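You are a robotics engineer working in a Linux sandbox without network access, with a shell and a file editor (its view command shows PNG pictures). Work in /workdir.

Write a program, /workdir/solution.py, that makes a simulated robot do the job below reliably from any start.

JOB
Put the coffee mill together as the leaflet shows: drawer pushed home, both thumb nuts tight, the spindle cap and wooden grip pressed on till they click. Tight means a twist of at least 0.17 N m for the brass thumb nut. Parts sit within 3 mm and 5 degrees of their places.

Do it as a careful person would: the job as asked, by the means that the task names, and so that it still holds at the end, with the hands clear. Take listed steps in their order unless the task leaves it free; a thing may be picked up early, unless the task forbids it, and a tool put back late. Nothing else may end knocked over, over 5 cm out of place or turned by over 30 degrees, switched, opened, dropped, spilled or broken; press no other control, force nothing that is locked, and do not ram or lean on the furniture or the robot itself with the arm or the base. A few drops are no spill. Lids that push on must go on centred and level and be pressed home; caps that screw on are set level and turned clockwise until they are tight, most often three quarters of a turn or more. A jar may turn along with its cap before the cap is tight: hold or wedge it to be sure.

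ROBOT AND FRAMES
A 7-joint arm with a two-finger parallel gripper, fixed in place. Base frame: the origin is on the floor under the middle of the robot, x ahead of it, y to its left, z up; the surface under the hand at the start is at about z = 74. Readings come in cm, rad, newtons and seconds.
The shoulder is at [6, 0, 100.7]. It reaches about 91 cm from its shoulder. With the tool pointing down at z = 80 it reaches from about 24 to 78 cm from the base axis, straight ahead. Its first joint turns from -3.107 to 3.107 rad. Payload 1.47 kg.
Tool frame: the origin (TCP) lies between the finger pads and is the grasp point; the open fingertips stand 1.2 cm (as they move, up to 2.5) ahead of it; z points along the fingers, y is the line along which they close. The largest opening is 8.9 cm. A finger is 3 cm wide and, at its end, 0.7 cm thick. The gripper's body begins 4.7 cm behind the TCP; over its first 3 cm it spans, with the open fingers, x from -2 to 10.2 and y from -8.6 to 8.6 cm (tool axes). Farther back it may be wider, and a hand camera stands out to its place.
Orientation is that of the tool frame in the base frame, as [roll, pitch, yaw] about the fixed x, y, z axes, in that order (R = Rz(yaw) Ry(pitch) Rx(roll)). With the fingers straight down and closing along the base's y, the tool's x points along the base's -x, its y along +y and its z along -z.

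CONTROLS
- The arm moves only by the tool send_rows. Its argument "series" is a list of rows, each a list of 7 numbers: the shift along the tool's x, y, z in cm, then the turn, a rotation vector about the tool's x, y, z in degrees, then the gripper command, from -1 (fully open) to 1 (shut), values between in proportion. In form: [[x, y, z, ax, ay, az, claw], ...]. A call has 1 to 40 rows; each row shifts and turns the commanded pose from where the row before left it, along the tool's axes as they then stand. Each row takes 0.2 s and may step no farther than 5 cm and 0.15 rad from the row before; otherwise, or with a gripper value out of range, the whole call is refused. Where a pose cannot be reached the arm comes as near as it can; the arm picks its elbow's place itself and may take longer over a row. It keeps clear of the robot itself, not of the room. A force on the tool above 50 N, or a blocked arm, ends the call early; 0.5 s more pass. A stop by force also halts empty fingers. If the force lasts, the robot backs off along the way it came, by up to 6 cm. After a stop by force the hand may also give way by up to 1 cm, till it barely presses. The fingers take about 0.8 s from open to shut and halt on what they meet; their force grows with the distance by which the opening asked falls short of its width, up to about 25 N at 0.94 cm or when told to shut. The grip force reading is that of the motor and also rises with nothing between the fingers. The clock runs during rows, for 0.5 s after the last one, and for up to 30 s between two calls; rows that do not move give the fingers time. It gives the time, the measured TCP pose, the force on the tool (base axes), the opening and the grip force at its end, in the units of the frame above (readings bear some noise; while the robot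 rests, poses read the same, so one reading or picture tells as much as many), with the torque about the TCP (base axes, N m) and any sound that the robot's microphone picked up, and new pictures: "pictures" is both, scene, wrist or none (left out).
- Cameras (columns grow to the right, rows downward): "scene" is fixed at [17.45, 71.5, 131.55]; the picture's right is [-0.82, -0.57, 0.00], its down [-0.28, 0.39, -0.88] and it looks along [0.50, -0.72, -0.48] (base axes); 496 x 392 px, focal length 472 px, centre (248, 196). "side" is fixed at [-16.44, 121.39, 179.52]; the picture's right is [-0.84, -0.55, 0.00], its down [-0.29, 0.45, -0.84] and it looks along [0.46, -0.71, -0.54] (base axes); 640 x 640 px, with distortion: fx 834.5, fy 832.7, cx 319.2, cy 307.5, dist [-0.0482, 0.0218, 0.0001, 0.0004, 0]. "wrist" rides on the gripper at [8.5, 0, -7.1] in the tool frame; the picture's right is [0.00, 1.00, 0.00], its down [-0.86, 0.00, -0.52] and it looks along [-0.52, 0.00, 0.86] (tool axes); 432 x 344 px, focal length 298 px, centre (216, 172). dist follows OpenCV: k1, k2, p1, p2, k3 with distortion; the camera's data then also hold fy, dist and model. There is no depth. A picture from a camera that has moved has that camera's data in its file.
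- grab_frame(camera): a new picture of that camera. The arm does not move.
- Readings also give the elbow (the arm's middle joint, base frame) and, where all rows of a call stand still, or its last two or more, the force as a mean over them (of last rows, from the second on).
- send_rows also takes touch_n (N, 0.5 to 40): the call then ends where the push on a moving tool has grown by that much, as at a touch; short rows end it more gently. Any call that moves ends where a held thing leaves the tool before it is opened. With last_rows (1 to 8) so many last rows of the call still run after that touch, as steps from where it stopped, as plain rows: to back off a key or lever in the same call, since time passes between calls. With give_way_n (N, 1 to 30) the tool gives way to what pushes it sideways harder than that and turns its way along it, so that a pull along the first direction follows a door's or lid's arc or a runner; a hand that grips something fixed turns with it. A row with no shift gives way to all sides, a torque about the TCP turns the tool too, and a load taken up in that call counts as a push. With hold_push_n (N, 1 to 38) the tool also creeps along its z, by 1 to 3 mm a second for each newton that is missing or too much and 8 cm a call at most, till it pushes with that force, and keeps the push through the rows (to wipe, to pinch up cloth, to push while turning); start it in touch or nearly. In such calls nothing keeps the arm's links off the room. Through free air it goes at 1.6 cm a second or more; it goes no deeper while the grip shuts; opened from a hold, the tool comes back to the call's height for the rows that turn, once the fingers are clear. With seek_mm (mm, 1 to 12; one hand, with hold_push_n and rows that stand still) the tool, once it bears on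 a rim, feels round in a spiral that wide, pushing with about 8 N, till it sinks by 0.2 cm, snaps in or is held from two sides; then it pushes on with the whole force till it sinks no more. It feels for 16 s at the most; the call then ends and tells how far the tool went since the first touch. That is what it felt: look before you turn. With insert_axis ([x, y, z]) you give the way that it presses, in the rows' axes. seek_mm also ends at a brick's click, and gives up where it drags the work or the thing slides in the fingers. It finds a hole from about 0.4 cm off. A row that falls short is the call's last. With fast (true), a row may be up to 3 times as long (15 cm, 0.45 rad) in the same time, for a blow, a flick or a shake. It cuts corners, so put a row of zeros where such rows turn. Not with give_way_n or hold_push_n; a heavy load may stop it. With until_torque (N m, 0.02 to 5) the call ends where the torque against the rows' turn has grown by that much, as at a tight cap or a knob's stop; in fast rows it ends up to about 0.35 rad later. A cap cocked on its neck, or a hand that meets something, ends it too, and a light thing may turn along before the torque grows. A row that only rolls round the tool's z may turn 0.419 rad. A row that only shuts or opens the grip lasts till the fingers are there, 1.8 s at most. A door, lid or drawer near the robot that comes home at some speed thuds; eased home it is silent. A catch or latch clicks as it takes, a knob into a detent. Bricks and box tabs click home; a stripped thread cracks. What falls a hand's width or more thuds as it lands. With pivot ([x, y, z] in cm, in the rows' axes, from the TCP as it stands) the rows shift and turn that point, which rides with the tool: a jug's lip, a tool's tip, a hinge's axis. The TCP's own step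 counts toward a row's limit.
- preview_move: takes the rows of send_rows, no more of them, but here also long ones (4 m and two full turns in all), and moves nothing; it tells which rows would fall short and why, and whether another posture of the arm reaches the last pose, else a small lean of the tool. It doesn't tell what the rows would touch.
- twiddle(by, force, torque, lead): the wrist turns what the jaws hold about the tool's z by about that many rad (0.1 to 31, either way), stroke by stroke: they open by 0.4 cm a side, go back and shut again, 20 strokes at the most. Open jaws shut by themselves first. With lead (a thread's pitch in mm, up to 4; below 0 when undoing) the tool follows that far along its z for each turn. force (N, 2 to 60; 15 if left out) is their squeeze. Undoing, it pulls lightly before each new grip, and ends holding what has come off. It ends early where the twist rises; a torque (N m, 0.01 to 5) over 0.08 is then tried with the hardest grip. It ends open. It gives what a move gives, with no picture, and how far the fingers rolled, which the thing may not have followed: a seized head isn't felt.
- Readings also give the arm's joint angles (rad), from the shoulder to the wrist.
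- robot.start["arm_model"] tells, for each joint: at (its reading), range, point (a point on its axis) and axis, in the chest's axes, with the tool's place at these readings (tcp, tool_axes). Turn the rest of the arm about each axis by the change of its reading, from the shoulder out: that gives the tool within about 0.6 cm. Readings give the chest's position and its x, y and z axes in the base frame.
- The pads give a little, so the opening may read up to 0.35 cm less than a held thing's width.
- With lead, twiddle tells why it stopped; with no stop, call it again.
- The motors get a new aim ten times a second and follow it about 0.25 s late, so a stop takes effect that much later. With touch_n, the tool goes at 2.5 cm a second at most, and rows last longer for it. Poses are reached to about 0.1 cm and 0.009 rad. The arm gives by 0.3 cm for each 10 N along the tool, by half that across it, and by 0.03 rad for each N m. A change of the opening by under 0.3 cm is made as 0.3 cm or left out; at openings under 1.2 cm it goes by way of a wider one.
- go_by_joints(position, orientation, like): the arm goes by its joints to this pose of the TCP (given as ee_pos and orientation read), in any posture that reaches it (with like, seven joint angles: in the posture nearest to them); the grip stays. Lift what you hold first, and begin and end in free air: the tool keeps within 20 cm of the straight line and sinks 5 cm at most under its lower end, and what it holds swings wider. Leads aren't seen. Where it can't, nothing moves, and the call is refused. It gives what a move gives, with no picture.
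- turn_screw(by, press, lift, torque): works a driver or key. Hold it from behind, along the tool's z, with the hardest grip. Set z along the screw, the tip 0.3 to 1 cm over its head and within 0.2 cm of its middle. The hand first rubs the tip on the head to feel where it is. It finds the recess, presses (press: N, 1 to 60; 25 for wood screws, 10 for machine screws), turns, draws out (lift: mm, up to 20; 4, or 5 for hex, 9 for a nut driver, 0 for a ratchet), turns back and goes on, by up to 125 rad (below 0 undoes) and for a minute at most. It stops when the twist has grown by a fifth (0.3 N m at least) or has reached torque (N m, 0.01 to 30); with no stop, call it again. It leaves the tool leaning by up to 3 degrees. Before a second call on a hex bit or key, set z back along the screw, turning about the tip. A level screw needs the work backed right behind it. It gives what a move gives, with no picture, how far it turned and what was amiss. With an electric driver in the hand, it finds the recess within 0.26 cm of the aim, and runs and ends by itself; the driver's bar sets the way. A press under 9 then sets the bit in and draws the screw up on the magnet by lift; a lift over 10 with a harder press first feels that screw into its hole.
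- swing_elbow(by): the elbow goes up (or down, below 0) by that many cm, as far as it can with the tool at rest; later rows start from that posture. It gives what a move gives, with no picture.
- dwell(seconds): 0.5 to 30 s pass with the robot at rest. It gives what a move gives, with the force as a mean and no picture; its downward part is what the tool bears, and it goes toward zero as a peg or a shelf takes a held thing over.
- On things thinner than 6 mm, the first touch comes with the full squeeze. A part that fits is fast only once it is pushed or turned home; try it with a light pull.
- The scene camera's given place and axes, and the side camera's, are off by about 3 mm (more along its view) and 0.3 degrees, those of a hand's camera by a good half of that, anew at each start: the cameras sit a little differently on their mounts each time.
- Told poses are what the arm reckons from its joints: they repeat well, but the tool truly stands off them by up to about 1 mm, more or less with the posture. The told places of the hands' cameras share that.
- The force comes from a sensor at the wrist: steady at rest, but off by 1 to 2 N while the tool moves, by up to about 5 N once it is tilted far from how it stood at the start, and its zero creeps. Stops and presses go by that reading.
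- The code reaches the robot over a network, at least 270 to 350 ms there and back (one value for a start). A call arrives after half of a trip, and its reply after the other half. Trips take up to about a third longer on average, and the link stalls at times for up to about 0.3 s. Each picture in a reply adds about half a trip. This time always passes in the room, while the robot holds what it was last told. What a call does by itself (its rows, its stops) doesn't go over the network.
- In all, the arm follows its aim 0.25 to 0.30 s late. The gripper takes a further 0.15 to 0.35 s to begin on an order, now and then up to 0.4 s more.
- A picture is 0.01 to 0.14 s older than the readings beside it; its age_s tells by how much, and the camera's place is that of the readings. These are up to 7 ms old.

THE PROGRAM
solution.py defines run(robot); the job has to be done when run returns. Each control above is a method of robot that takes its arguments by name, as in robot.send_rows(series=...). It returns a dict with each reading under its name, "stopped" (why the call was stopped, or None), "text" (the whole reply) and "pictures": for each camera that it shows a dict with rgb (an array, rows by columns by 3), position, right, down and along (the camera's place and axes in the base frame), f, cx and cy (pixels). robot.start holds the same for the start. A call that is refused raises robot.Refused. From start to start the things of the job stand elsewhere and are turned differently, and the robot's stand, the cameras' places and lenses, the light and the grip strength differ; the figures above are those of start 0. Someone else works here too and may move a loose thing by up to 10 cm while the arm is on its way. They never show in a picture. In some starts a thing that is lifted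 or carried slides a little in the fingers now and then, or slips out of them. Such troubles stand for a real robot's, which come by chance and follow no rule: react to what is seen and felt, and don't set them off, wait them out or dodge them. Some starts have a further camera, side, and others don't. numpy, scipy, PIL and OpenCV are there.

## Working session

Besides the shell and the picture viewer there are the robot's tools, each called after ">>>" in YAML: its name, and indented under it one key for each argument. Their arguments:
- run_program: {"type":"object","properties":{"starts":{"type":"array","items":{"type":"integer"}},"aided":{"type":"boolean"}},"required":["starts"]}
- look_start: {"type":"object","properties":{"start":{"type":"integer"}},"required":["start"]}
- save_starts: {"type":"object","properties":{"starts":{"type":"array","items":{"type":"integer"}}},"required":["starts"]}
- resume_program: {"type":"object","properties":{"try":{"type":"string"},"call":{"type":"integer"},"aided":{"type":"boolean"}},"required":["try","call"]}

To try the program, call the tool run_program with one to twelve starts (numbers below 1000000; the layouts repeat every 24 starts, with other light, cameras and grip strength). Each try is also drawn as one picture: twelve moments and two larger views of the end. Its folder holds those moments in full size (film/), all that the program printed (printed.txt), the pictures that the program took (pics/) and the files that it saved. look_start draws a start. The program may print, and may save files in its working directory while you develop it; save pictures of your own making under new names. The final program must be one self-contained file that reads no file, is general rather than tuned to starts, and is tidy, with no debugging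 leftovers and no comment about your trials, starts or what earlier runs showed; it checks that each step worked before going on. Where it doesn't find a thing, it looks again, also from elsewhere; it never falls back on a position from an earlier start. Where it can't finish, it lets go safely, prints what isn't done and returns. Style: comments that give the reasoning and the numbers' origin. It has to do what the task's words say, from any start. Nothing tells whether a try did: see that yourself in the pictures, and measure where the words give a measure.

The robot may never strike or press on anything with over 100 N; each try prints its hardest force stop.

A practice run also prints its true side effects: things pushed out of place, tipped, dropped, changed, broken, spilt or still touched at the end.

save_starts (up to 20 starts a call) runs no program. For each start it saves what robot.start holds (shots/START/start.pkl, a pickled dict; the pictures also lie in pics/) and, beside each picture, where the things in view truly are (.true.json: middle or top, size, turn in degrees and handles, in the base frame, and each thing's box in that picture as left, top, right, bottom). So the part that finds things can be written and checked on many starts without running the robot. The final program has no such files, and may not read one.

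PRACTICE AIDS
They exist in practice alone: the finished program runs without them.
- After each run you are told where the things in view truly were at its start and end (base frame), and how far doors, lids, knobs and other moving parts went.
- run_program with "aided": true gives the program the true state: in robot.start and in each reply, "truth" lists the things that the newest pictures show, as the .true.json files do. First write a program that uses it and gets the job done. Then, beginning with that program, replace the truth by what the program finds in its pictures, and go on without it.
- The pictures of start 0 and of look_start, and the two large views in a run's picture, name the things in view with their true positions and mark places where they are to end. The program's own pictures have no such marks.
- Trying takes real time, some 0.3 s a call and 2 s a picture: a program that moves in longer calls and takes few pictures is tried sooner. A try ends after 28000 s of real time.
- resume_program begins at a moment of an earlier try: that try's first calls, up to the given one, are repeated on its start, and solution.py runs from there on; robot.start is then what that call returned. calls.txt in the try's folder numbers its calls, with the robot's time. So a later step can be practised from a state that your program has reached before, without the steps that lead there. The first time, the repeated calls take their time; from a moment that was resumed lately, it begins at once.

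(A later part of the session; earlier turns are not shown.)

```bash
cd /workdir; cat src/i_handle.py
```

```text
# ---------------------------------------------------------------- handling things

TOUCH = 4.0                     # N; the force reading wanders by 1 to 2 N while the tool moves
LIFT = 3.0                      # frees a part from the boards' pegs and from the spindle's holder


class Handler(Scout):
    """Takes parts, sets them down, and shifts the mill."""

    def push(self, goal, step=0.1, force=TOUCH):
        """Move till something is met.  A stop may be mere noise, so a second push has to confirm it."""
        for attempt in range(5):
            start = self.arm.pose
            if self.move(goal, step=step, touch_n=force):
                return True
            if attempt and length(self.arm.pose[:3, 3] - start[:3, 3]) < 0.08:
                break
            step = min(step, 0.15)
        return length(self.arm.pose[:3, 3] - goal[:3, 3]) < 0.08

    def take(self, part, grasp, start, views, lift):
        """Close the fingers on a part, lift it, and look how it sits in them."""
        arm, part.pose = self.arm, start
        arm.grip(grasp.opening)
        self.travel(backed(start @ grasp.tool, HOVER))
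        view, others = self.look(), self.things(part)
        before, seen = score(part, views, others), len(view.outline(part, others)) > 30
        fit(part, views + [view], others, (0.3, 0.3, 0.2, 3, 3, 3 if part.spins else 0.001), start, reaches=(3, 2, 1.5))
        LOG("take", part.name, round(before, 2), round(score(part, [view], others), 2), seen, part.middle - carry(start, part.shape.middle))  #D
        SHOW("take_" + part.name, [view], [part], others)  #D
        if seen and score(part, [view], others) < 0.4 * before:
            raise Trouble(f"the {part.name} is no longer where it was seen")
        tool = part.pose @ grasp.tool
        if not (self.push(backed(tool, 1.2), 0.5) and self.push(tool, 0.2)) and length(arm.pose[:3, 3] - tool[:3, 3]) > 0.25:
            self.move(backed(arm.aim, HOVER))
            raise Trouble(f"the fingers met something on their way to the {part.name}")
        arm.grip(0)
        LOG("grip", arm.opening, grasp.width, (inverse(tool) @ arm.pose)[:3, 3])  #D
        if abs(arm.opening - grasp.width) > 0.35:
            width = arm.opening
            part.phantoms += [part.middle] * (width < 0.25)
            self.release(max(grasp.opening, width + 0.6))
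            raise Trouble(f"the fingers closed to {width:.1f} cm on the {part.name}, not to {grasp.width:.1f}")
        # The pads centre the part between them; along them it stays where it was.
        self.held, self.grasp, self.gauged, part.seat = part, grasp, True, None
        self.hold = shift(*(inverse(arm.pose) @ tool)[:3, 3] * [1, 0, 1]) @ inverse(grasp.tool)
        if not self.push(raised(arm.aim, lift), 0.5, 12):
            self.release()
            raise Trouble(f"the {part.name} is caught on something")
        view = self.look()      # so far its place is equally unsure in all directions
        self.gauge(view, np.cross(part.middle - view.camera[:3, 3], view.tool[:3, 1]))
        sunk = (carry(start, part.shape.skin) + lift)[:, 2].min() - carry(part.pose, part.shape.skin)[:, 2].min()
        if sunk > 0.7:          # it may still be on its peg
            self.push(raised(arm.aim, sunk * Z), 0.5, 12)

    def gauge(self, view, way=Z, threaded=False):
        """Find how the held part sits between the pads.  It can only slide along them and swing round
        the line on which they close.  One picture can't tell a shift along its line of sight, so the `way`
        in which the part may be a little off is given.  A long slide is sought the way that it would fall."""
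        part, tool, others = self.held, view.tool, self.things()
        pinch = carry(self.grasp.tool, (finger_reach(self.grasp.width) - 0.6) * Z)

        def axes(way):
            across = unit(np.cross(tool[:3, 1], way))
            return np.transpose([across, tool[:3, 1], np.cross(across, tool[:3, 1])])

        def refined(pose, way, slide, swing):
            guess = Thing(part.shape, pose)
            fit(guess, [view], others, (0.001, 0.1, slide, rock, swing, rock), axes(way), reaches, True, pinch)
            return *evidence(guess, [view], others, True), guess.pose

        start, rock, reaches = tool @ self.hold, 1, (3, 2, 1.5)
        if part.shape is HOPPER:        # the pads roll on its curved wall
            rock, reaches = 3, (7, 5, 3, 2, 1.5)
            start = max((refined(turn(tool[:3, 0], roll, carry(start, pinch)) @ start, way, 0.15, 2)
                         for roll in range(-9, 10, 3)), key=first)[2]
        shown, total, kept = refined(start, way, 0.15, 1.5)
        across, _, down = axes(Z).T
        offsets = lattice(3.5, 0.12, across, down)
        bias = 0.12 * np.sqrt(2 * np.abs(offsets @ across) + 0.15 * np.abs(offsets @ down))
        rough = []
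        for swing in () if threaded else range(-100, 101, 4):
            swung = turn(tool[:3, 1], swing, carry(start, pinch)) @ start
            scores = view.sweep(part.shape, swung, offsets, True) - bias - 0.001 * abs(swing)
            rough.append((scores.max(), swing, shift(*offsets[scores.argmax()]) @ swung))
        # Some edge of the room always fits a part that is seen edge-on, so a slide has to be clearly better.
        found = [(shown / total, kept)]
        for _, swing, guess in sorted(rough, key=first)[-4:]:
            shown, own, guess = refined(guess, Z, 0.3, 3)
            found.append((shown / max(own, 0.8 * total) - 0.12 - 0.003 * min(abs(swing), 40), guess))
        worth, pose = max(found, key=first)
        change = inverse(tool) @ pose @ inverse(self.hold)  #D
        LOG("gauge", part.name, [round(f[0], 2) for f in found], carry(pose, pinch) - carry(tool @ self.hold, pinch), np.degrees(rotation_vector(change)), self.arm.opening)  #D
        self.hold, part.pose, self.gauged = inverse(tool) @ pose, pose, worth > 0.2
        SHOW("gauge_" + part.name, [view], [part], others, True)  #D

    def release(self, opening=None):
        """Open the fingers and draw them straight back."""
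        self.held = None
        self.arm.grip(opening or self.grasp.opening)
        self.move(backed(self.arm.aim, 1.5), step=0.5)
        self.move(backed(self.arm.aim, HOVER - 1.5))

    def rests(self, part, reserved):
        """Poses in which a part could be let go over a free spot of the table, each with a cost.  Upright is
        best.  A round part that has to lie is so turned that a hand leaning by 55 degrees gets at its top."""
        spots = np.c_[GRID[::4, ::4].reshape(-1, 2), np.full(GRID[::4, ::4, 0].size, TABLE + 0.5)]
        away = length((spots - self.arm.shoulder)[:, :2])
        spots = spots[(away > (34 if tilt_of(part.pose) < 30 else 44)) & (away < 58) & (spots[:, 0] > 37)]
        room = clearance(dots(spots)[:, None], self.things(part) + reserved, False, part.shape.radius + 6)
        spot = spots[np.argmax(8 * room - length(spots - part.middle) + 30 * (length((spots - part.middle)[:, :2]) > 4))]
        yaws, drops = np.arange(0, 360, 20), (0, 0.4, 0.9)
        ways = [(turn(Z, yaw), drop, 6 * drop) for yaw in (yaws if part.spins else [0]) for drop in drops
                if part.shape is not SPINDLE]
        if part.spins:          # it falls flat when it is let go
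            ways += [(turn(Z, yaw) @ turn(axis, lean), 0, 12 + abs(lean) / 3)
                     for yaw in yaws for axis in (X, Y) for lean in (-65, -35, 35, 65)]
        else:
            planner, hands = self.planner(part), np.array([shift(*spot + 2.7 * Z) @ hand_down(yaw + 180, 55) for yaw in yaws])
            retake = planner.awkwardness(hands) + planner.crowding(ways_in(hands), 4) + planner.stretching(ways_in(hands))
            ways += [(turn(Z, yaws[k]) @ turn(Y, lean), drop, min(retake[k], 30) + 6 + 6 * drop + 10 * part.moves)
                     for k in np.argsort(retake)[:6] for lean in (part.lies, 90)[:1 + (part.lies < 70)] for drop in drops]
        poses, costs = [], []
        for attitude, drop, cost in ways:
            for pose in part.alike(attitude @ shift(*-part.shape.middle)):
                poses.append(shift(*spot[:2], TABLE + drop - carry(pose, part.shape.skin)[:, 2].min()) @ pose)
                costs.append(cost)
        return np.array(poses), np.array(costs, float)

    def put_down(self, reserved=()):
        """Set the held part down on a free spot."""
        part = self.held
        grasp = Grasp(inverse(self.hold), self.grasp.width, self.grasp.opening)
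        poses, costs = self.rests(part, list(reserved))
        planner = self.planner()
        for drop in (0, 0.6, 1.5):      # the fingers may reach lower than the part
            tools = raised(poses, drop * Z) @ grasp.tool
            cost, number = planner.cheapest(grasp, tools, costs + planner.awkwardness(tools), LIFT * Z)
            if np.isfinite(cost):
                break
        else:
            raise Trouble(f"there is no place to put the {part.name} down")
        LOG("put_down", part.name, carry(poses[number], part.shape.middle), round(tilt_of(poses[number])), drop, round(cost, 1))  #D
        self.travel(raised(tools[number], (LIFT + (1 if self.gauged else 1.5 * part.shape.size)) * Z))
        self.gauge(self.look())
        tool = raised(poses[number], drop * Z) @ inverse(self.hold)
        if angle_between(tool[:3, 2], self.arm.pose[:3, 2]) > 10:   # it has swung on the way; better let it topple
            tool = raised(self.arm.aim, (TABLE + drop - carry(part.pose, part.shape.skin)[:, 2].min()) * Z)
        if self.push(raised(tool, 0.7 * Z), 0.4):
            self.push(raised(tool, -0.5 * Z), 0.15)
        self.release()

    def set_aside(self, part, views, reserved=(), lift=LIFT * Z):
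        plan = self.planner(part).carrying(part, lift, *self.rests(part, list(reserved)), LIFT * Z, 90)
        if plan is None:
            return self.rake(part)
        self.take(part, *plan[:2], views, lift)
        self.put_down(reserved)
        part.moves += 1

    def rake(self, part):
        """The fingers can't get round a part: set their shut tips on it, and draw it to where there is more room."""
        skin, planner = carry(part.pose, part.shape.skin), self.planner(part)
        top = skin[skin[:, 2] > skin[:, 2].max() - 0.15].mean(0)
        ways = np.array([3.5 * turn(Z, angle)[:3, 0] for angle in range(0, 360, 15)])
        tools = np.array([shift(*top) @ hand_down(yaw) @ shift(x, 0, -finger_reach(0))
                          for yaw in range(0, 360, 15) for x in (0, -1, 1)])
        paths = np.array([[[backed(tool, 3), tool, raised(tool, way / 2), raised(tool, way)] for tool in tools] for way in ways])
        costs = planner.awkwardness(tools) + planner.crowding(paths.reshape(-1, 4, 4, 4), 0).reshape(len(ways), -1)
        for share in (0.15, 0.4, 0.7, 1):   # the part had better not run into anything, nor into the mill
            costs -= 3 * clearance(dots((skin + share * ways[:, None] + 0.2 * Z).reshape(-1, 3)).reshape(len(ways), -1, 4),
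                                   [thing for thing in planner.things if thing not in self.boards], False)[:, None]
        costs += np.random.default_rng(part.moves).random(costs.shape)      # a second try goes another way
        above, tool, _, end = paths.reshape(-1, 4, 4, 4)[costs.argmin()]
        if np.isinf(costs.min()) or np.isinf(planner.stretching(np.array([[above, tool, end]]))[0]):
            raise Trouble(f"the fingers can't get at the {part.name}")
        part.moves += 1
        self.arm.grip(0)
        self.travel(above)
        if not self.push(backed(tool, -0.5), 0.2):
            self.move(raised(self.arm.aim, end[:3, 3] - tool[:3, 3]), step=0.2, hold_push_n=4)
        self.move(backed(self.arm.aim, HOVER))
        part.pose = raised(part.pose, (end[:3, 3] - tool[:3, 3]) / 2)

    def ways_for_mill(self, home, stuck):
        """The best way to slide the mill home: aside from its neighbours, to a spot where it can
        turn, round, and into place.  Gives the way's poses and the parts that are in it."""
        start = np.r_[self.mill.pose[:2, 3], heading(self.mill.pose[:3, 0])]
        end = np.r_[home[:2, 3], start[2] + wrap(heading(home[:3, 0]) - start[2])]
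        corners = np.array([[start, start + aside, [*via, start[2]], [*via, end[2]], end] for aside in lattice(3, 1.5)
                            for via in end[:2] + list(itertools.product((3, 0, -3, -6, -9, -12, -15), (0, -2, 2)))])
        ways = np.concatenate([np.linspace(corners[:, leg], corners[:, leg + 1], count, axis=1)
                               for leg, count in enumerate((3, 8, 13, 6))], 1)
        costs = 0.1 * length(np.diff(corners[..., :2], axis=1)).sum(1)
        cos, sin = np.cos(np.radians(ways[..., 2:])), np.sin(np.radians(ways[..., 2:]))
        blocked = {}
        for thing in self.things(self.mill):
            points = carry(thing.pose, thing.shape.skin)
            points = points[length(points[:, :2] - (start + end)[:2] / 2) < 36]
            if not len(points):
                continue
            x, y = (points[::len(points) // 90 + 1, k] - ways[..., k, None] for k in (0, 1))
            gaps = np.maximum(np.abs(x * cos + y * sin) - 8.8, np.abs(y * cos - x * sin + 0.25) - 8.0).min(-1)
            if thing in self.parts:     # at the end it must leave the fingers room, and the drawer its lane
                lane = np.maximum(np.abs(x * cos + y * sin) - 8, np.abs(y * cos - x * sin + 16) - 9)[:, -1].min(-1)
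                blocked[thing] = (gaps.min(1) < np.minimum(1.0, gaps[:, 0] - 0.15)) | (gaps[:, -1] < 1.8) | (lane < 0)
                costs += blocked[thing] * (40 if thing in stuck else 4)
            else:
                costs += 6 * np.maximum(0, np.minimum(0.8, gaps[:, 0]) - gaps.min(1))
        best = costs.argmin()
        LOG("mill way", corners[best].round(1).tolist(), round(costs[best], 1), [part.name for part in blocked if blocked[part][best]])  #D
        way = [start]
        for corner in corners[best, 1:]:    # the mill twists in the fingers, so it is looked at every 3 cm or 15 degrees
            way += list(np.linspace(way[-1], corner, 1 + int(np.ceil(np.abs((corner - way[-1]) / (3, 3, 15)).max() - 0.1)))[1:])
        return ([shift(x, y, TABLE) @ turn(Z, yaw) for x, y, yaw in way if abs(yaw - start[2]) < 125],
                [part for part in blocked if blocked[part][best]])

    def drag_mill(self, way):
        """Clamp the wall between the mill's well and its front or back, and slide the mill along."""
        arm, planner = self.arm, self.planner(self.mill)
        clamps = np.array([shift(0, side * 4.2, 10.35) @ hand_down(yaw) for side in (1, -1) for yaw in (0, 180)])
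        tools = np.array(way) @ clamps[:, None]
        joints, reached = arm.solve(tools)
        wrist = np.unwrap(joints[:, 6].reshape(len(clamps), -1))
        costs = np.abs(wrist).max(1) + planner.crowding(tools, 5.8) + 10 * ~reached.reshape(len(clamps), -1).all(1)
        clamp = clamps[costs.argmin()]
        arm.grip(5.8)
        self.travel(backed(self.mill.pose @ clamp, HOVER))
        if not (self.refit_mill([self.look()]) and self.push(self.mill.pose @ clamp, 0.4)):
            self.move(backed(arm.aim, HOVER))
            raise Trouble("the fingers did not get into the mill's well")
        arm.grip(0)
        LOG("clamp", arm.opening)  #D
        for goal in way[1:] + way[-1:]:
            grasp = inverse(self.mill.pose) @ arm.aim
            went = arm.glide(goal @ grasp, step=1.0, degrees=5)
            self.place_mill(arm.pose @ inverse(grasp))
            self.mill.pose = shift(*self.mill.pose[:2, 3], TABLE) @ turn(Z, heading(self.mill.pose[:3, 0]))
            found = self.search_mill([view := self.look()], 1.8, 18)
            if not (found and went) or angle_between((self.mill.pose @ clamp)[:3, 0], arm.pose[:3, 0]) > 23:
                break           # twisted any farther, the wall would lever the fingers open
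            SHOW("drag", [view], [self.mill], self.things())  #D
            LOG("drag", self.mill.pose[:2, 3] - goal[:2, 3], round(wrap(heading(self.mill.pose[:3, 0]) - heading(goal[:3, 0]))), "lag", np.degrees(rotation_vector(inverse(self.mill.pose @ clamp) @ arm.pose))[2].round(), arm.opening, arm.force)  #D
        arm.glide(self.mill.pose @ clamp, step=0.5, degrees=5, touch_n=10)      # take the twist out of the grip
        self.release(6.0)

    def bring_mill(self):
        """Slide the mill to where the arm reaches all round it: between the boards,
        50 cm from the shoulder, with the drawer's opening toward the robot."""
        home = shift(self.arm.shoulder[0] + 50, np.mean([board.middle[1] for board in self.boards]), TABLE) @ turn(Z, -90)
        stuck = []
        for _ in range(14):
            try:
                way, blockers = self.ways_for_mill(home, stuck)
                blockers = [part for part in blockers if part not in stuck]
                if blockers:
                    stuck.append(part := blockers[0])
                    lane = [Thing(DRAWER, home @ shift(0, -y)) for y in (16, 22)]
                    self.set_aside(part, self.find(part), [Thing(MILL, pose) for pose in (*way, home)] + lane)
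                    stuck.pop()
                elif length(self.mill.pose[:3, 3] - home[:3, 3]) > 2.2 or angle_between(self.mill.pose[:3, 0], home[:3, 0]) > 8:
                    self.drag_mill(way)
                    self.check_mill()
                    stuck = []
                else:
                    return
            except Trouble as trouble:
                self.recover(trouble)
        raise Trouble("the mill could not be brought within reach")

    def let_go(self):
        """Set the held part down: on a free spot if one will do, and else on whatever is below it."""
        try:
            self.put_down()
        except Trouble:
            if not self.held:
                raise
            self.push(raised(self.arm.aim, (TABLE - self.arm.aim[2, 3]) * Z), 0.3)
            self.release()

    def recover(self, trouble):
        """Get back to empty fingers in free air, with the mill's place known."""
        print("Trying again:", trouble)
        LOG("TROUBLE", trouble)  #D
        for remedy in [self.let_go] * bool(self.held) + [self.check_mill]:
            try:
                remedy()
            except Trouble as again:
                print("Trying again:", again)
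                LOG("TROUBLE", again)  #D
```

```bash
cd /workdir; cat src/j_job.py
```

```text
# ---------------------------------------------------------------- the job

# Where to try when a part misses an opening: the openings catch it from about 0.15 cm off.
PECKS = np.array([(0, 0, 0)] * 2 + [radius * turn(Z, angle)[:3, 0] for radius, angles in (
    (0.16, (0, 180, 60, 240, 120, 300)), (0.32, (0, 180, 45, 225, 135, 315, 90, 270))) for angle in angles])
# How far mounted parts can stray, as `doubt` of a fit: the spindle leans on its foot, and the crank turns with it.
PLAY = {"spindle": (0.06, 0.06, 0.001, 3, 3, 0.001), "crank": (0.1, 0.1, 0.1, 1, 1.5, 5)}
SLIDING = (0.15, 0.15, 0.001, 0.001, 0.001, 0.001)
SAG = shift(z=0.09) @ turn(Y, 4)    # the crank hangs in the play of its hexagon
SEATED = 0.22                       # the task allows 0.3 cm


class Job(Handler):
    """The steps of the leaflet."""

    def mounted(self, name):
        return next(part for part in self.parts if part.name == name and part.seat is not None)

    def frame(self, guide):
        """The mill's frame as it would be if a mounted part sat exactly in its seat."""
        return self.mill.pose if guide == "mill" else self.mounted(guide).pose @ inverse(self.mounted(guide).seat)

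    def refit_guide(self, guide, views):
        """Fit the mill, and the part on it that the next one has to fit, if enough of them shows."""
        others = self.things() + [self.held] * bool(self.held)
        if not self.refit_mill(views) and evidence(self.mill, views, others)[1] > 600 * len(views):
            raise Trouble("the mill is not where it was")
        if guide == "mill":
            return
        part = self.mounted(guide)
        seat, starts = self.mill.pose @ part.seat, [part.pose]
        end = {"spindle": SPINDLE_END, "crank": CRANK_END}.get(guide, part.shape)
        others.remove(part)
        if sum(len(view.outline(Thing(end, part.pose), others)) for view in views) < 40:
            return
        if guide == "spindle":          # till the bush is on, its end can be 1.5 cm to any side
            x, y, _ = (inverse(seat) @ best_shift(end, seat, views, lattice(1.7, 0.08))[1])[:3, 3] / 12
            starts.append(seat @ nudge(np.array([0, 0, 0, -y, x, 0])))
        if guide == "crank":
            starts.append(max((best_shift(CRANK, seat @ turn(Z, yaw) @ SAG, views, lattice(0.15, 0.15))
                               for yaw in np.arange(-90, 90, 1.5)), key=first)[1])
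        guesses = [Thing(part.shape, start) for start in starts]
        scores = [fit(guess, views, others, PLAY.get(guide, SLIDING), self.mill.pose, (4, 2.5, 2, 1.5), pivot=np.zeros(3))
                  for guess in guesses]
        if max(scores) > 0.33:          # one picture has to speak clearly for a jump
            part.pose = guesses[np.argmax(scores - 0.1 / len(views) ** 2 * np.arange(len(scores)))].pose
        LOG("guide", guide, np.round(scores, 2), (inverse(self.mill.pose) @ part.pose @ inverse(part.seat) @ shift(z=19))[:3, 3], np.degrees(rotation_vector(inverse(self.mill.pose) @ self.frame(guide))))  #D

    def sight_crank(self):
        """Look where the crank points.  Gives its angle from the leaflet's direction."""
        self.refit_guide("crank", self.look_at(self.mounted("crank"), 3))
        return heading((inverse(self.mill.pose) @ self.frame("crank"))[:3, 0])

    def work(self, poses, force=3.0):
        """Move the held part through poses while it is pressed lightly down."""
        self.move(*poses, step=0.1, degrees=2, hold_push_n=force, insert_axis=(-self.arm.aim[2, :3]).tolist())

    def circle(self, radius):
        """Free a part that hangs on an edge."""
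        start = self.arm.aim
        self.work([raised(start, radius * turn(Z, angle)[:3, 0]) for angle in range(0, 720, 45)] + [start])

    def wriggle(self):
        """Twist the crank till its hexagon meets the spindle's; the two have 9 degrees of play to either side."""
        for angles in ((16, -16, 0), (28, 0)):
            self.work([turn(Z, angle, self.held.pose[:3, 3]) @ self.arm.aim for angle in angles], 4)

    def caught(self, way):
        """Whether the held part is on a pin, which stops it both along a way and against it."""
        start = self.arm.aim
        for side in (1, -1):
            free = self.push(raised(start, 0.55 * side * way))
            LOG("caught?", not free, (self.arm.pose[:3, 3] - start[:3, 3]) @ way, self.arm.force)  #D
            self.move(start, step=0.2)
            if free:
                return False
        return True

    def lower(self, step, goal):
        """Bring the held part down through its gates to a goal in the mill's frame.  Part and gate
        are fitted in the same picture, so the errors of the camera and of the arm drop out."""
        arm, part = self.arm, self.held
        middle = carry(goal, part.shape.middle)[2]
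        floor = step.seat[2, 3] + middle - carry(step.seat, part.shape.middle)[2]

        def tool_at(gate, height, peck=PECKS[0]):
            frame, aside = self.frame(gate.guide), gate.aside * step.seat[:3, 1] + (height - floor) * Z
            if gate.guide == "spindle":     # the part follows its lean, but stays level
                frame = raised(self.mill.pose, carry(frame, height * Z) - carry(self.mill.pose, height * Z))
            return shift(*peck) @ frame @ shift(*aside) @ goal @ inverse(self.hold)

        def foot(gate):
            frame = self.mill.pose if gate.guide == "spindle" else self.frame(gate.guide)
            return carry(inverse(frame), part.middle)[2] - middle + floor

        def sight(gate, known_height=False):
            view = self.look()
            self.gauge(view, np.cross(view.tool[:3, 1], Z) if known_height else Z,
                       threaded=gate != step.gates[0] and step.gates[0].guide == "spindle")
            self.refit_guide(gate.guide, [view])
            SHOW("sight_" + part.name, [view], [part, self.mill] + [p for p in self.parts if p.seat is not None and p.name == gate.guide], self.things() + [part], True)  #D
            room = self.planner().crowding(tool_at(gate, floor + 0.4)[None, None], self.grasp.width)[0]
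            if np.isinf(room) or not self.gauged:
                raise Trouble(f"the {part.name} has slid too far in the fingers")

        def through(gate, peck, circling):
            """Try a spot.  A fastener goes on only a little way, so it is felt for sideways."""
            inside, deep = max(gate.height - 0.4, floor + 0.17), max(gate.height - 0.7, floor - 0.3)
            if self.push(tool_at(gate, gate.height + 0.4, peck), 0.4):
                self.push(tool_at(gate, deep, peck))
            if circling and foot(gate) > inside:
                self.circle(0.11)
                self.push(tool_at(gate, deep, peck))
            LOG("gate", gate.height, int(circling), round(foot(gate), 2), arm.force, (inverse(self.frame(gate.guide) @ step.seat) @ part.pose)[:2, 3])  #D
            if not step.proud:
                return foot(gate) < inside
            return foot(gate) < gate.height + 0.1 and self.caught(self.frame(gate.guide)[:3, 0])

        self.travel(tool_at(step.gates[0], step.gates[0].height + 2.2))
        for gate, below in zip(step.gates, [gate.height + 0.6 for gate in step.gates[1:]] + [floor]):
            for number, peck in enumerate(PECKS):
                error = foot(gate) - gate.height
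                rested = number % 7 == 1 and abs(error) < 0.35
                if rested:          # resting on the gate tells how deep the part sits in the fingers
                    self.hold = inverse(arm.pose) @ raised(part.pose, -error * Z)
                if number:
                    back = 2.2 if number % 7 == 1 and gate == step.gates[0] else 0.6
                    self.move(raised(arm.aim, (back + max(0, -error)) * Z), step=0.4)
                if not number or number % 7 == 1:
                    sight(gate, rested)
                if through(gate, peck, number > 0):
                    break
            else:
                raise Trouble(f"the {part.name} does not go into its place")
            end = below - 0.35 * (below == floor)
            if below < foot(gate) - 0.6:
                self.push(tool_at(gate, below + 0.4, peck), 0.3)
            if foot(gate) > below - 0.1:
                self.push(tool_at(gate, end, peck))
            for radius in (0.12, 0.22):
                LOG("stall?", round(foot(gate), 2), round(below, 2), arm.force)  #D
                if foot(gate) < below + 0.17:
                    break
                self.wriggle() if part.name == "crank" else self.circle(radius)
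                self.push(tool_at(gate, end))
        LOG("lowered", round(foot(gate), 2), round(floor, 2), arm.force)  #D

    def slide_in(self, step):
        """Set the drawer's far end on the mill's foot, which leads into the opening, and slide it in."""
        def tool_at(out, up, nose, aside=0.0):
            return (self.mill.pose @ step.seat @ shift(aside, -out, up)
                    @ turn(X, -nose, DRAWER.bounds[1]) @ inverse(self.hold))

        self.travel(tool_at(12.1, 2.5, 2))
        self.gauge(self.look())
        self.push(tool_at(12.1, 0.6, 2), 0.4)
        for up, aside in itertools.product((-0.08, 0.12), (0, 0.2, -0.2, 0.4, -0.4)):
            self.move(tool_at(11.9, up, 2, aside), step=0.2)
            entered = self.push(tool_at(10.3, up, 1.5, aside), 0.12, 5)
            LOG("drawer", up, aside, entered, carry(inverse(self.mill.pose), self.held.pose[:3, 3]), self.arm.force)  #D
            if entered:
                self.push(tool_at(DRAWER_OUT, 0.05, 0.3, aside / 2), 0.3, 6)
                LOG("drawer", carry(inverse(self.mill.pose), self.held.pose[:3, 3]), self.arm.force)  #D
                if carry(inverse(self.mill.pose @ step.seat), self.held.pose[:3, 3])[1] > -DRAWER_OUT - 1:
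                    return
        self.move(tool_at(12.1, 0.1, 2), tool_at(12.1, 3, 2), step=0.5)
        raise Trouble("the drawer does not go into its opening")

    def push_drawer(self, part, step):
        """Ease the drawer home with the edge of the shut fingers on its knob."""
        def tool_at(out):
            return (self.mill.pose @ step.seat @ shift(0, -4.7 - out, 1.75 + finger_reach(0)) @ hand_down(90))

        out = length(part.pose[:3, 3] - (self.mill.pose @ step.seat)[:3, 3])
        self.arm.grip(0)
        self.travel(backed(tool_at(out + 1), HOVER))
        if self.push(tool_at(out + 1), 0.5):
            self.push(tool_at(0.8), 0.3, 8)
            self.push(tool_at(-0.5), 0.08, 8)   # the mill itself slides at about 14 N
            LOG("pushed", (inverse(tool_at(0)) @ self.arm.pose)[:3, 3], self.arm.force)  #D
        self.move(self.arm.aim @ shift(-1))
        self.move(backed(self.arm.aim, HOVER + 2))

    def tighten(self, part, step):
        """Run the nut down its stud in strokes of the wrist, till two of them in a row end at the torque.
        The thread advances about 0.1 cm a turn, so it takes some eight strokes."""
        arm, stud = self.arm, carry(self.mill.pose, step.seat[:3, 3])
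        bearing = heading(stud - arm.shoulder) + 150

        def tool_at(tips):
            return shift(*stud[:2], tips + finger_reach(2.4)) @ hand_down(bearing)

        def spin(angle, **options):
            return arm.glide(*(arm.aim @ turn(Z, share * angle / 3) for share in (1, 2, 3)), degrees=20, **options)

        tips = max(part.pose[2, 3] + 0.1, stud[2] + 0.35)   # they stay clear of the bridge
        arm.grip(3.6)
        self.travel(backed(tool_at(tips), HOVER))
        self.refit_guide("mill", [self.look()])
        stud, stops = carry(self.mill.pose, step.seat[:3, 3]), 0
        if not self.push(tool_at(tips), 0.3):
            self.move(backed(arm.aim, HOVER))
            raise Trouble("the fingers met something on their way to the nut")
        for stroke in range(16):
            arm.grip(0)
            # Weak fingers slip on the nut at about 0.2 N m, so after a while less is asked.
            torque, zero = TIGHT + (0.035 if stroke < 10 else 0.012), arm.twist
            spin(300, until_torque=torque, **({"hold_push_n": 3} if not stroke else {}))
            stops = stops + 1 if "torque grew" in arm.stopped or abs(arm.twist - zero) > torque else 0
            LOG("stroke", stroke, stops, arm.opening, arm.pose[:3, 3] - stud, arm.force, round(arm.twist - zero, 3))  #D
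            if stops == 2:
                break
            arm.grip(3.5)
            spin(wrap(heading(arm.aim[:3, 0]) - bearing + 150) - 150)
            tips = max(tips - 0.09, stud[2] + 0.35)
            arm.glide(tool_at(tips))
        self.release(3.6)
        if stops < 2:
            raise Trouble("the nut has not come tight")

    def press(self, part, step):
        """Press on the part's top with the shut fingertips, harder and harder till it clicks."""
        arm, top = self.arm, carry(part.pose, part.shape.bounds[1, 2] * Z)
        tool = shift(*top + finger_reach(0) * Z) @ hand_down(heading(top - arm.shoulder))
        if arm.clicked:
            return
        arm.grip(0)
        self.travel(backed(tool, 3))
        self.push(backed(tool, 0.5), 0.4)
        self.push(backed(tool, -0.8))
        for force in (8, 14, 20, 26, 32, 38):
            arm.send([[0, 0, 0, 0, 0, 0, 1]] * 12, hold_push_n=force)
            LOG("press", force, arm.pose[:3, 3] - tool[:3, 3], arm.force, arm.clicked)  #D
            if arm.clicked:
                break
        else:                   # a push fit may need 45 N; plain rows stop by themselves at 50
            arm.send([[0, 0, 0.1, 0, 0, 0, 1]] * 8)
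        arm.aim = arm.pose
        self.move(backed(tool, 0.5), step=0.3)
        self.move(backed(tool, 4))
        if not arm.clicked:
            raise Trouble(f"the {part.name} has not clicked")

    def examine(self, part, step):
        """Look at a part on the mill, from more sides if in doubt.  Gives how far short of
        its seat it is; one that is out of line counts as loose, and one not seen as lost."""
        guide, views = step.gates[-1].guide if step.gates else "mill", []
        # The smaller the part, the less a fit tells of its lean; on the spindle it leans along.
        slant = max(10 * (guide in PLAY or part.name in PLAY), 2.5 + 14 / part.shape.size)
        for count in (2, 4):
            views = self.look_at(part, count, views=views)
            self.refit_guide("spindle" if guide == "burr" else guide, views)    # the bridge will hide the spindle
            seat, others = self.frame(guide) @ step.seat, self.things(part)
            way, found = seat[:3, 2] if step.gates else -seat[:3, 1], []
            for start in (part.pose, best_shift(part.shape, seat, views, np.arange(-0.2, 9, 0.1)[:, None] * way)[1]):
                guess = Thing(part.shape, start)
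                found.append((fit(guess, views, others, (0.4, 0.4, 0.4, 5, 5, 5 if part.spins else 0.001), start), guess.pose))
            worth, pose = max(found, key=first)
            error = carry(pose, part.shape.middle * Z) - carry(seat, part.shape.middle * Z)
            short, aside = error @ way, length(np.cross(error, way))
            askew = max(angle_between(pose[:3, k], seat[:3, k]) for k in ((0, 2) if part.name == "lid" else (2,)))
            LOG("examine", part.name, [round(f[0], 2) for f in found], "short %.2f aside %.2f askew %.1f" % (short, aside, askew))  #D
            SHOW("examine_" + part.name, views, [Thing(part.shape, pose)], others)  #D
            if worth > 0.47 and aside < (1 if part.name in ("spindle", "drawer") else 0.38) and askew < slant:
                # All but the two with play rest flat, whatever the fit's noise says.
                part.pose = pose if part.name in PLAY else raised(seat, carry(pose, part.shape.middle) - carry(seat, part.shape.middle))
                return short
        if worth < FAIR:
            part.lose()
            raise Trouble(f"the {part.name} is not to be seen in its place")
        part.pose, part.seat = pose, None
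        raise Trouble(f"the {part.name} is not in line with its place")

    def mount(self, part, step):
        """Take a loose part and put it on the mill.  If no grasp does for both, it is first moved to a handier spot."""
        if step.name == "grip":
            self.sight_crank()
        views, frame = self.find(part), self.frame("crank" if step.name == "grip" else "mill")
        seat, lift = frame @ step.seat, LIFT * Z
        error = part.middle - carry(seat, part.shape.middle)
        if length(error) < 0.15 and angle_between(part.alike(part.pose)[:, :3, 2], Z).min() < 10:
            part.seat, part.pose = step.seat, seat      # it has slid into its seat by itself
            return
        if step.gates:
            if length(error[:2]) < 1.5:                 # it hangs above its seat
                lift = max(LIFT, TABLE + step.gates[0].height + 1 - carry(part.pose, part.shape.skin)[:, 2].min()) * Z
            entry = (step.gates[0].height - step.seat[2, 3] + 2.2) * Z
            drops = sorted({0, step.drop})
            goals = np.concatenate([part.alike(raised(seat, (step.proud + drop) * Z)) for drop in drops])
            costs = np.repeat(drops, len(goals) // len(drops)) * 2
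        else:
            entry, goals, costs = (DRAWER_OUT - 12) * seat[:3, 1], (seat @ shift(0, -DRAWER_OUT))[None], 0
        planner = Planner(self.arm, [Thing(SPINDLE, self.mill.pose @ thing.seat) if thing.shape is SPINDLE and thing.seat is not None
                                     else thing for thing in self.things(part)])    # a leaning spindle gives way
        plan = planner.carrying(part, lift, goals, costs, entry)
        LOG("plan", part.name, round(planner.cost, 1), plan and (round(plan[0].cost, 1), round(angle_between((plan[1] @ plan[0].tool)[:3, 2], -Z)), round(angle_between((plan[2] @ plan[0].tool)[:3, 2], -Z))))  #D
        if plan is None:
            return self.set_aside(part, views, lift=lift)
        self.arm.clicked = False
        self.take(part, *plan[:2], views, lift)
        try:
            self.lower(step, inverse(frame) @ plan[2]) if step.gates else self.slide_in(step)
        except Trouble:
            if self.held and step.gates and length(part.middle[:2] - seat[:2, 3]) < 6:     # straight up and off again
                lowest = carry(part.pose, part.shape.skin)[:, 2].min()
                self.push(raised(self.arm.aim, max(0, TABLE + step.gates[0].height + 1.5 - lowest) * Z), 0.4, 12)
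            raise
        self.release()
        # From here on its pose is kept close to the seat's, whichever way round it went on.
        part.seat, part.pose = step.seat, raised(seat, part.middle - carry(seat, part.shape.middle))

    def do(self, step):
        """Carry out a step, and look that it has worked."""
        finish = {"drawer": self.push_drawer, "nut": self.tighten, "cap": self.press, "grip": self.press}.get(step.name)
        seat = carry(self.mill.pose, step.seat[:3, 3])
        started = step.gates[0].height - step.seat[2, 3] + 0.1 if step.gates else 7
        part = min((part for part in self.parts if part.name == step.name and part.seat is None),
                   key=lambda part: 999 if part.pose is None else length(part.middle - seat))
        for _ in range(12):
            try:
                if part.seat is None:
                    self.mount(part, step)
                if part.seat is None:
                    continue
                short, fast = self.examine(part, step), False
                if finish and short < started:
                    finish(part, step)
                    short, fast = self.examine(part, step), bool(step.proud)
                if short < SEATED * (1 + fast):     # a click or the torque tells more than a picture
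                    return
                part.seat = part.seat if fast or step.name == "drawer" else None
                raise Trouble(f"the {part.name} is {short:.1f} cm short of its seat")
            except Trouble as trouble:
                self.recover(trouble)
        raise Trouble(f"the {part.name} did not get into its place")

    def aim_crank(self):
        """Pressing the cap and the grip may have turned the crank.  Lead it back with the fingers loosely round the grip."""
        def tool_at(angle):
            return self.mill.pose @ turn(Z, angle) @ shift(THROW, 0, 19.3 + finger_reach(3.1)) @ hand_down()

        for _ in range(3):
            angle = self.sight_crank()
            grip = self.mounted("grip")
            grip.pose = self.frame("crank") @ grip.seat
            if abs(angle) < 2.5:
                return
            self.arm.grip(4.8)
            self.travel(backed(tool_at(angle), HOVER))
            if self.push(tool_at(angle), 0.4):
                self.arm.grip(3.1)      # the gap to either side is worth a degree
                self.move(*map(tool_at, np.linspace(angle, -np.sign(angle), 6)), step=0.3, touch_n=10)
                grip.pose = self.mill.pose @ SAG @ grip.seat
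            self.release(4.8)
        raise Trouble("the crank does not point as in the leaflet")

    def withdraw(self):
        """Leave the hand empty and well above the mill."""
        try:
            if self.held:
                self.let_go()
            self.travel(shift(self.arm.shoulder[0] + 36, 0, 110) @ hand_down())
            self.arm.grip(WIDEST)
        except Trouble as trouble:
            print("The hand stays where it is:", trouble)


def run(robot):
    job, steps = Job(robot), list(STEPS)
    try:
        job.take_stock()
        job.bring_mill()
        while steps:
            CHECKPOINT(job, steps)  #D
            job.do(steps[0])
            steps.pop(0)
        job.aim_crank()
        print("The mill is put together.")
    except Trouble as trouble:
        print(f"Stopped: {trouble}.  Not done:", ", ".join(step.name for step in steps) or "the crank's direction")
    job.withdraw()
```

```bash
cd /workdir; cat src/g_parts.py src/h_scout.py
```

```text
# ---------------------------------------------------------------- the parts and their seats

def both_ways(width, foot, top, across, cost=0.0):
    return [Pinch(width, foot, top, side * np.array(across), cost) for side in (1, -1)]


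def barrel(shape, width, foot, top):
    """A round part is pinched by its widest band or, if it lies in a tight spot, by its two ends."""
    middle, half = shape.middle, 0.4 * width * X
    return [Pinch(width, foot, top), Pinch(2 * middle[2], middle - half, middle + half, Z, 30)]


def new_parts():
    """The mill's parts.  Large and plain ones come first, since what is found is left out of later
    searches.  The widths are what the fingers read on them; a pinch far from the weight costs more."""
    rim = both_ways(0.66, (4.95, 0, 2.95), (5.38, 0, 4.2), (1.25, 0, -0.43)) + [Pinch(5.3, 0, 1.1, Y, 20)]
    bar = [pinch for x in (0, -2, 2, -3.6, 3.6) for pinch in both_ways(2.2, (x, 0, 0), (x, 0, 0.8), Y, 0.5 * abs(x))]
    bar += [pinch for x in (-2.6, 2.6) for pinch in both_ways(0.8, (x, -1.1, 0.4), (x, 1.1, 0.4), Z, 15)]
    hub = [Pinch(2.4, 0.05, 1.3, Y), Pinch(2.4, 0.05, 1.3, -Y, 3)]     # on the arm's side, the camera can't see the spindle
    hub += both_ways(1.14, (3.3, 0, 0.55), (3.3, 0, 1.2), Y, 4) + both_ways(0.64, (THROW, 0, 1.4), (THROW, 0, 3.1), X, 6)
    knob = [Pinch(1.41, (0, KNOB, 0.9), (0, KNOB, 2.05), turn(Z, yaw)[:3, 0]) for yaw in range(0, 360, 45)]
    knob += [pinch for x in (0, -0.9, 0.9) for pinch in both_ways(4.35, (x - 0.6, 3.37, 0.5), (x + 0.6, 3.37, 0.5), Y, 8)]
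    knob += [pinch for x in (-3, 3) for pinch in both_ways(0.72, (x, 1.4, 0.36), (x, 4, 0.36), Z, 15)]
    walls = [pinch for x in (0, -2.6, 2.6) for pinch in both_ways(0.99, (x, -0.5, 3.0), (x, -0.5, 4.8), Y, 0.4 * abs(x))]
    walls += [pinch for x in (-4.38, 4.38) for y in (2.0, 5.5, 9) for pinch in both_ways(0.48, (x, y, 2), (x, y, 4), X, 3)]
    walls += both_ways(0.48, (0, 11.06, 2), (0, 11.06, 4), Y, 3)
    pillar, nut = barrel(PILLAR, 1.6, 0, 4.7), barrel(NUT, 2.4, 0.4, 1.4)
    return [Part("hopper", HOPPER, BRASS, rim, lies=45),
            Part("bridge", BRIDGE, BLACK, bar, spins=2, flips=True),
            Part("crank", CRANK, BLACK, hub, spins=1),
            *(Part("lid", LID, WOOD, knob, spins=1) for _ in range(2)),
            Part("drawer", DRAWER, WOOD, walls, spins=1),
            Part("washer", WASHER, RED, barrel(WASHER, 2.8, 0, 0.4), flips=True),
            Part("wheel", WHEEL, STEEL, barrel(WHEEL, 4.0, 0, 0.8), flips=True),
            Part("burr", BURR, DULL_STEEL, barrel(BURR, 4.2, 0.05, 2.55), flips=True),
            Part("spindle", SPINDLE, DULL_STEEL, [Pinch(0.8, 4.8, 10.4)], lies=85),
            Part("collar", COLLAR, STEEL, barrel(COLLAR, 2.2, 0, 0.8), flips=True),
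            Part("spring", SPRING, STEEL, barrel(SPRING, 1.6, 0, 1.95), flips=True),
            *(Part("pillar", PILLAR, BRASS, pillar, flips=True) for _ in range(2)),
            Part("bush", BUSH, BRONZE, barrel(BUSH, 2.4, 0.8, 1.5) + [Pinch(1.3, 0, 0.8, Y, 15)], lies=55),
            *(Part("nut", NUT, PALE_BRASS, nut) for _ in range(2)),
            Part("cap", CAP, BRASS, barrel(CAP, 1.76, 0, 1.2)),
            Part("grip", GRIP, WOOD, barrel(GRIP, 2.76, 2.2, 3.4), lies=82)]


TIP, STUD_TOP = 19.3, 15.9      # heights in the mill of the spindle's and the studs' ends
DRAWER_OUT = 4.5                # the drawer is let go this far out; its weight is then over the mill's foot
TIGHT = 0.17                    # N m, from the task

# A height in the mill at which a part's foot has to find an opening, the thing
# that it must fit there, and how far to the back of its seat it should pass.
Gate = namedtuple("Gate", "height guide aside", defaults=[0.0])


class Step:
    """A step of the leaflet: a part, its seat in the mill's frame, and its gates.  A part that
    slides down by itself may be let go `drop` above its seat, and one that has to be
    screwed or pressed goes in freely only to `proud` above it."""

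    def __init__(self, name, seat, *gates, drop=0.0, proud=0.0):
        self.name, self.seat, self.drop, self.proud = name, seat, drop, proud
        self.gates = [Gate(*gate) for gate in gates]


ON_TIP, ON_STUD = (TIP, "spindle"), (STUD_TOP, "mill")
STEPS = [Step("drawer", shift(0, -6.5, 1.15)),
         Step("burr", shift(z=7.8), (9.3, "mill")),
         Step("spindle", shift(z=6.02), (10.4, "mill"), (7.6, "mill")),
         Step("spring", shift(z=10.4), ON_TIP, drop=0.5),
         Step("collar", shift(z=12.35), ON_TIP, drop=0.5),
         *(Step("pillar", shift(x, 0, 9.0), ON_STUD) for x in (-STUD, STUD)),
         Step("hopper", shift(z=9.35), (TIP, "mill"), (10.4, "burr")),
         Step("bridge", shift(z=13.7), ON_TIP, ON_STUD),
         Step("bush", shift(z=13.75), ON_TIP, (14.5, "bridge")),
         *(Step("nut", shift(x, 0, 14.5), ON_STUD, proud=0.8) for x in (-STUD, STUD)),
         *(Step("lid", shift(z=13.25) @ turn(Z, yaw), (15.2, "hopper", 0.25), (13.6, "hopper")) for yaw in (0, 180)),
         Step("wheel", shift(z=15.3), ON_TIP, drop=0.5),
         Step("washer", shift(z=16.1), ON_TIP, drop=0.5),
         Step("crank", shift(z=16.55), ON_TIP),
         Step("cap", shift(z=18.2), ON_TIP, drop=0.4, proud=0.1),
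         Step("grip", shift(THROW, 0, 17.85), (19.75, "crank"), proud=0.1)]


# ---------------------------------------------------------------- knowing where things are

class Scout:
    """Moves the hand among the things on the table, and keeps track of where they are."""

    def __init__(self, robot):
        self.robot, self.arm = robot, Arm(robot)
        self.lens = Lens(robot.start["pictures"]["wrist"], self.arm.pose)
        self.parts, self.boards, self.others = new_parts(), [], []
        self.mill = Thing(MILL)
        self.held = self.grasp = self.hold = None   # the part in the fingers, their grasp, its pose in the tool's frame
        self.gauged = True                          # whether the last picture bore that pose out

    def things(self, *but):
        return [thing for thing in (*self.boards, self.mill, *self.others, *self.parts)
                if thing.pose is not None and thing is not self.held and thing not in but]

    def planner(self, *but):
        return Planner(self.arm, self.things(*but))

    def look(self):
        return View(self.robot.grab_frame(camera="wrist")["pictures"]["wrist"], self.lens, self.arm.opening)

    def feel(self):
        """Note where the held part now is, and make sure that it is still between the pads."""
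        if self.held is None:
            return
        part = self.held
        part.pose = self.arm.pose @ self.hold
        if "left the tool" in self.arm.stopped:
            self.arm.grip(0)    # the fingers close in on it again if it only slid
        if self.arm.opening < 0.25:
            self.held = None
            part.lose()
            raise Trouble(f"the {part.name} slipped out of the fingers")

    def move(self, *goals, **options):
        """Glide, and go on after a stop that only came from a hitch in the grip.  True if nothing was met."""
        for _ in range(4):
            arrived = self.arm.glide(*goals, **options)
            hitch = "left the tool" in self.arm.stopped
            self.feel()
            if not hitch or len(goals) > 1:
                break
        return arrived

    def travel(self, goal):
        """Go to a pose by a way that is clear of all known things."""
        for _ in range(4):
            balls = hand_balls(round(self.arm.opening, 1))
            if self.held:
                balls = np.r_[balls, dots(carry(self.hold, self.held.shape.skin))]
            route = self.planner().route(goal, balls)
            LOG("route", goal[:3, 3], route and len(route))  #D
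            if route is None:
                raise Trouble("there is no clear way for the hand")
            if all(self.arm.jump(joints) for joints in route):
                return self.feel()
            why = self.arm.stopped
            self.feel()
            if "left the tool" not in why:
                break
        raise Trouble(f"the arm was stopped on its way: {why}")

    def aimed(self, attitudes, eyes):
        """Tool poses with these attitudes that bring the camera to these points."""
        tools = np.array(attitudes)
        tools[..., :3, 3] = eyes - tools[..., :3, :3] @ self.lens.mount[:3, 3]
        return tools

    def survey(self):
        """Pictures of the whole table from three arcs round the shoulder.  The camera stays 34 cm
        above it, where a picture spans 50 cm, and the fingertips 20 cm, above all that stands there."""
        start = raised(self.arm.pose, max(0, 110 - self.arm.pose[2, 3]) * Z)
        if self.mill.pose is None:
            self.arm.jump(self.arm.solve(start)[0][0])      # the elbow may start out low and to one side
        views, sense = [], -1 if self.arm.pose[1, 3] > 0 else 1
        for radius, pitch, span, count in ((44, 22, 54, 5), (60, 28, 54, 8), (76, 45, 49, 8)):
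            for bearing in sense * np.linspace(-span, span, count):
                eye = self.arm.shoulder * [1, 1, 0] + radius * turn(Z, bearing)[:3, 0] + 108 * Z
                self.travel(self.aimed(hand_down(bearing, pitch), eye))
                if self.arm.opening < WIDEST - 0.2:
                    self.arm.grip(WIDEST)
                views.append(self.look())
            sense = -sense
        return views

    def look_at(self, thing, count=2, distance=None, views=()):
        """Add to some pictures of a thing till there are so many, from directions well apart.
        At the usual distance the thing fills the picture's middle, just beyond the fingertips."""
        views, distance = list(views), distance or 15 + 0.7 * thing.shape.size
        points = carry(thing.pose, thing.shape.core[:16])
        attitudes = np.array([hand_down(yaw, pitch) for yaw in range(0, 360, 20) for pitch in (-12, 0, 15, 30, 45)] * 4)
        sights, farther = (attitudes @ self.lens.mount)[:, :3, 2], np.repeat([0, 3, 7, 13], len(attitudes) // 4)
        eyes = thing.middle - (distance + farther[:, None]) * sights
        tools, planner = self.aimed(attitudes, eyes), self.planner()
        costs = 0.15 * planner.awkwardness(tools) + farther / 3
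        free = np.isfinite(costs) & (clearance(posed(tools, hand_balls(WIDEST)), planner.things, limit=2.1) > 2)
        eyes, sights, tools, costs = eyes[free], sights[free], tools[free], costs[free]
        if not len(tools):
            raise Trouble("the camera can't get near enough")
        joints = self.arm.solve(tools)[0]
        costs += planner.stretching(tools[:, None])
        checked = np.zeros(len(tools), bool)
        while len(views) < count:
            effort = 0.6 * np.abs(joints - self.arm.joints).max(1)
            for view in views:
                effort += 8 * np.maximum(0, 1 - angle_between(sights, thing.middle - view.camera[:3, 3]) / 50)
            while not checked[best := np.argmin(costs + effort)]:
                checked[best] = True
                costs[best] += 6 * hidden(points, eyes[best], self.things(thing)).mean()
            if not np.isfinite(costs[best]):
                raise Trouble("the camera can't get near enough")
            self.travel(tools[best])
            if self.arm.opening < WIDEST - 0.2:
                self.arm.grip(WIDEST)
            views.append(self.look())
        return views

    def take_stock(self):
        """Find all that is on the table, and learn the camera's errors on the way."""
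        views = self.survey()
        learn_table_tint(self.lens, views)
        self.boards, self.mill = find_boards(views), find_mill(views)
        calibrate(self.lens, views, [*self.boards, self.mill], [self.mill])
        self.others = [find_leaflet(views, self.boards[1])]
        self.others += find_clutter(views, [self.mill, *self.others])
        find_parts(self.parts, views, self.things(), [board.middle for board in self.boards])
        close = self.look_at(self.mill, 5, 23)
        face_front(self.mill, close)
        calibrate(self.lens, views + close, [*self.boards, self.mill], self.things(*self.boards))
        face_front(self.mill, close)
        for part in self.parts:         # wood on the bare table, say, is hard to tell from afar
            if part.pose is None:
                self.inspect(part, self.search_table(part, views))
        LOG("lens", self.lens.error[:3, 3], np.degrees(rotation_vector(self.lens.error)), "missing", [p.name for p in self.parts if p.pose is None])  #D
        SHOW("mill", close, [self.mill], self.things())  #D

    def place_mill(self, pose):
        """What is on the mill goes along with it."""
        for part in self.parts:
            if part.seat is not None:
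                part.pose = pose @ inverse(self.mill.pose) @ part.pose
        self.mill.pose = pose

    def refit_mill(self, views, doubt=0.3, reaches=(4, 2.5, 2, 1.5), guess=None):
        mill = Thing(MILL, self.mill.pose if guess is None else guess)
        worth = fit(mill, views, self.things(self.mill) + [self.held] * bool(self.held),
                    (doubt, doubt, 0.001, 0.001, 0.001, 10 * doubt), reaches=reaches)
        LOG("mill", round(worth, 2), "moved", mill.pose[:2, 3] - self.mill.pose[:2, 3], round(heading(mill.pose[:3, 0]) - heading(self.mill.pose[:3, 0]), 1))  #D
        if worth > FAIR:
            self.place_mill(mill.pose)
        return worth > FAIR

    def search_mill(self, views, reach, swing):
        """Look for the mill within some distance and angle of where it was."""
        offsets = lattice(reach, 0.3)
        guesses = [best_shift(MILL, self.mill.pose @ turn(Z, yaw), views, offsets) for yaw in range(-swing, swing + 1, 2)]
        return self.refit_mill(views, 1.0, (8, 5, 3, 2), max(guesses, key=first)[1])

    def check_mill(self):
        """Make sure of where the mill stands; it may have been pushed, or moved by someone."""
        if not self.refit_mill(self.look_at(self.mill, 2, 26), 1.0, (8, 5, 3, 2)):
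            self.search_mill(self.look_at(self.mill, 3, 36), 12, 44)
            if not self.refit_mill(self.look_at(self.mill, 2, 26), 1.0, (8, 5, 3, 2)):
                raise Trouble("the mill is not where it was")

    def confirm(self, part, views):
        """Fit a loose part afresh in close pictures, and give the score.  From afar, a small one that lies may pass for upright."""
        others, guess = self.things(part), Thing(part.shape, part.pose)
        fit(guess, views, others, (1, 1, 0.5, 15, 15, 15), reaches=(8, 5, 3, 2, 1.5))
        found = [(belief(part, guess.pose, views, others), guess.pose)]
        if found[0][0] < (0.8 if part.shape.size < 2.5 else SURE):
            place = np.array([*part.middle[:2], carry(part.pose, part.shape.skin)[:, 2].min() + 0.9])
            found += [locate(part, views, others, [place], upright, 4) for upright in (True, False)]
        worth, part.pose = max(found, key=first)
        LOG("confirm", part.name, [round(f[0], 2) for f in found], part.middle, round(tilt_of(part.pose)))  #D
        SHOW("confirm_" + part.name, views, [part], others)  #D
        return worth - 0.15 * sum(length(part.middle - phantom) < 1.5 for phantom in part.phantoms)

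    def suspects(self, part, views, places):
        """The few poses at these places that the pictures speak for at all, the likeliest first."""
        others = self.things(part)
        LOG("search", part.name, part.last)  #D
        found = [max((locate(part, views, others, [place], upright, 3) for upright in (True, False)), key=first)
                 for place in places]
        LOG("suspects", part.name, [(round(w, 2), carry(p, part.shape.middle).round()) for w, p in sorted(found, key=first)[::-1][:4] if w])  #D
        return [pose for worth, pose in sorted(found, key=first)[::-1][:3] if worth > 0.3]

    def search_near(self, part):
        views = self.look_at(Thing(CAP, shift(*part.last[:2], TABLE + 1)), 4, 32)
        return self.suspects(part, views, seeds(part, views, self.things(), TABLE + 1.5, [part.last], 8))

    def search_on_mill(self, part):
        """A part may lie on the mill at any height, so the search starts from each spot where a small ball would rest."""
        spots = self.mill.pose[:3, 3] + lattice(9, 1.2 + 0.8 * part.shape.size)
        columns = spots[:, None] + np.arange(17, 0, -0.4)[:, None] * Z
        gaps = clearance(dots(columns.reshape(-1, 3))[:, None], self.things(), limit=0.6).reshape(len(spots), -1)
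        spots = columns[np.arange(len(spots)), np.argmax(gaps < 0.5, 1)] + 0.6 * Z
        return self.suspects(part, self.look_at(Thing(CAP, self.mill.pose @ shift(z=11)), 4, 22), spots)

    def search_table(self, part, views=None):
        views, homes = views or self.survey(), [thing.middle for thing in (*self.boards, self.mill)]
        return self.suspects(part, views, seeds(part, views, self.things(), TABLE + 1.5, homes, 16))

    def inspect(self, part, poses):
        """Look closely at poses till one is clearly the part's, and else take the best.
        Gives the pictures that show it there, or None."""
        best = FAIR, None, None
        for pose in poses:
            try:
                part.pose = pose
                worth = self.confirm(part, views := self.look_at(part))
                best = max(best, (worth, part.pose, views), key=first)
            except Trouble as trouble:
                print(f"No close look for the {part.name}:", trouble)
            part.pose = None
            if best[0] > CLEAR:
                break
        part.pose = best[1]
        return best[2]

    def find(self, part):
        """Get close pictures of a loose part.  If it isn't where it was, look ever farther round for it."""
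        if part.pose is not None:
            part.last = part.middle
            if views := self.inspect(part, [part.pose]):
                return views
        searches = [self.search_table, self.search_on_mill]
        if part.last is not None:
            searches = [self.search_near] + searches
            if length((part.last - self.mill.middle)[:2]) < 14:
                searches = searches[-1:] + searches[:-1]

        def leads():
            for search in searches:
                try:
                    yield from search(part)
                except Trouble as trouble:
                    print(f"A search for the {part.name} was given up:", trouble)

        if views := self.inspect(part, leads()):
            return views
        raise Trouble(f"the {part.name} is nowhere to be seen")
```

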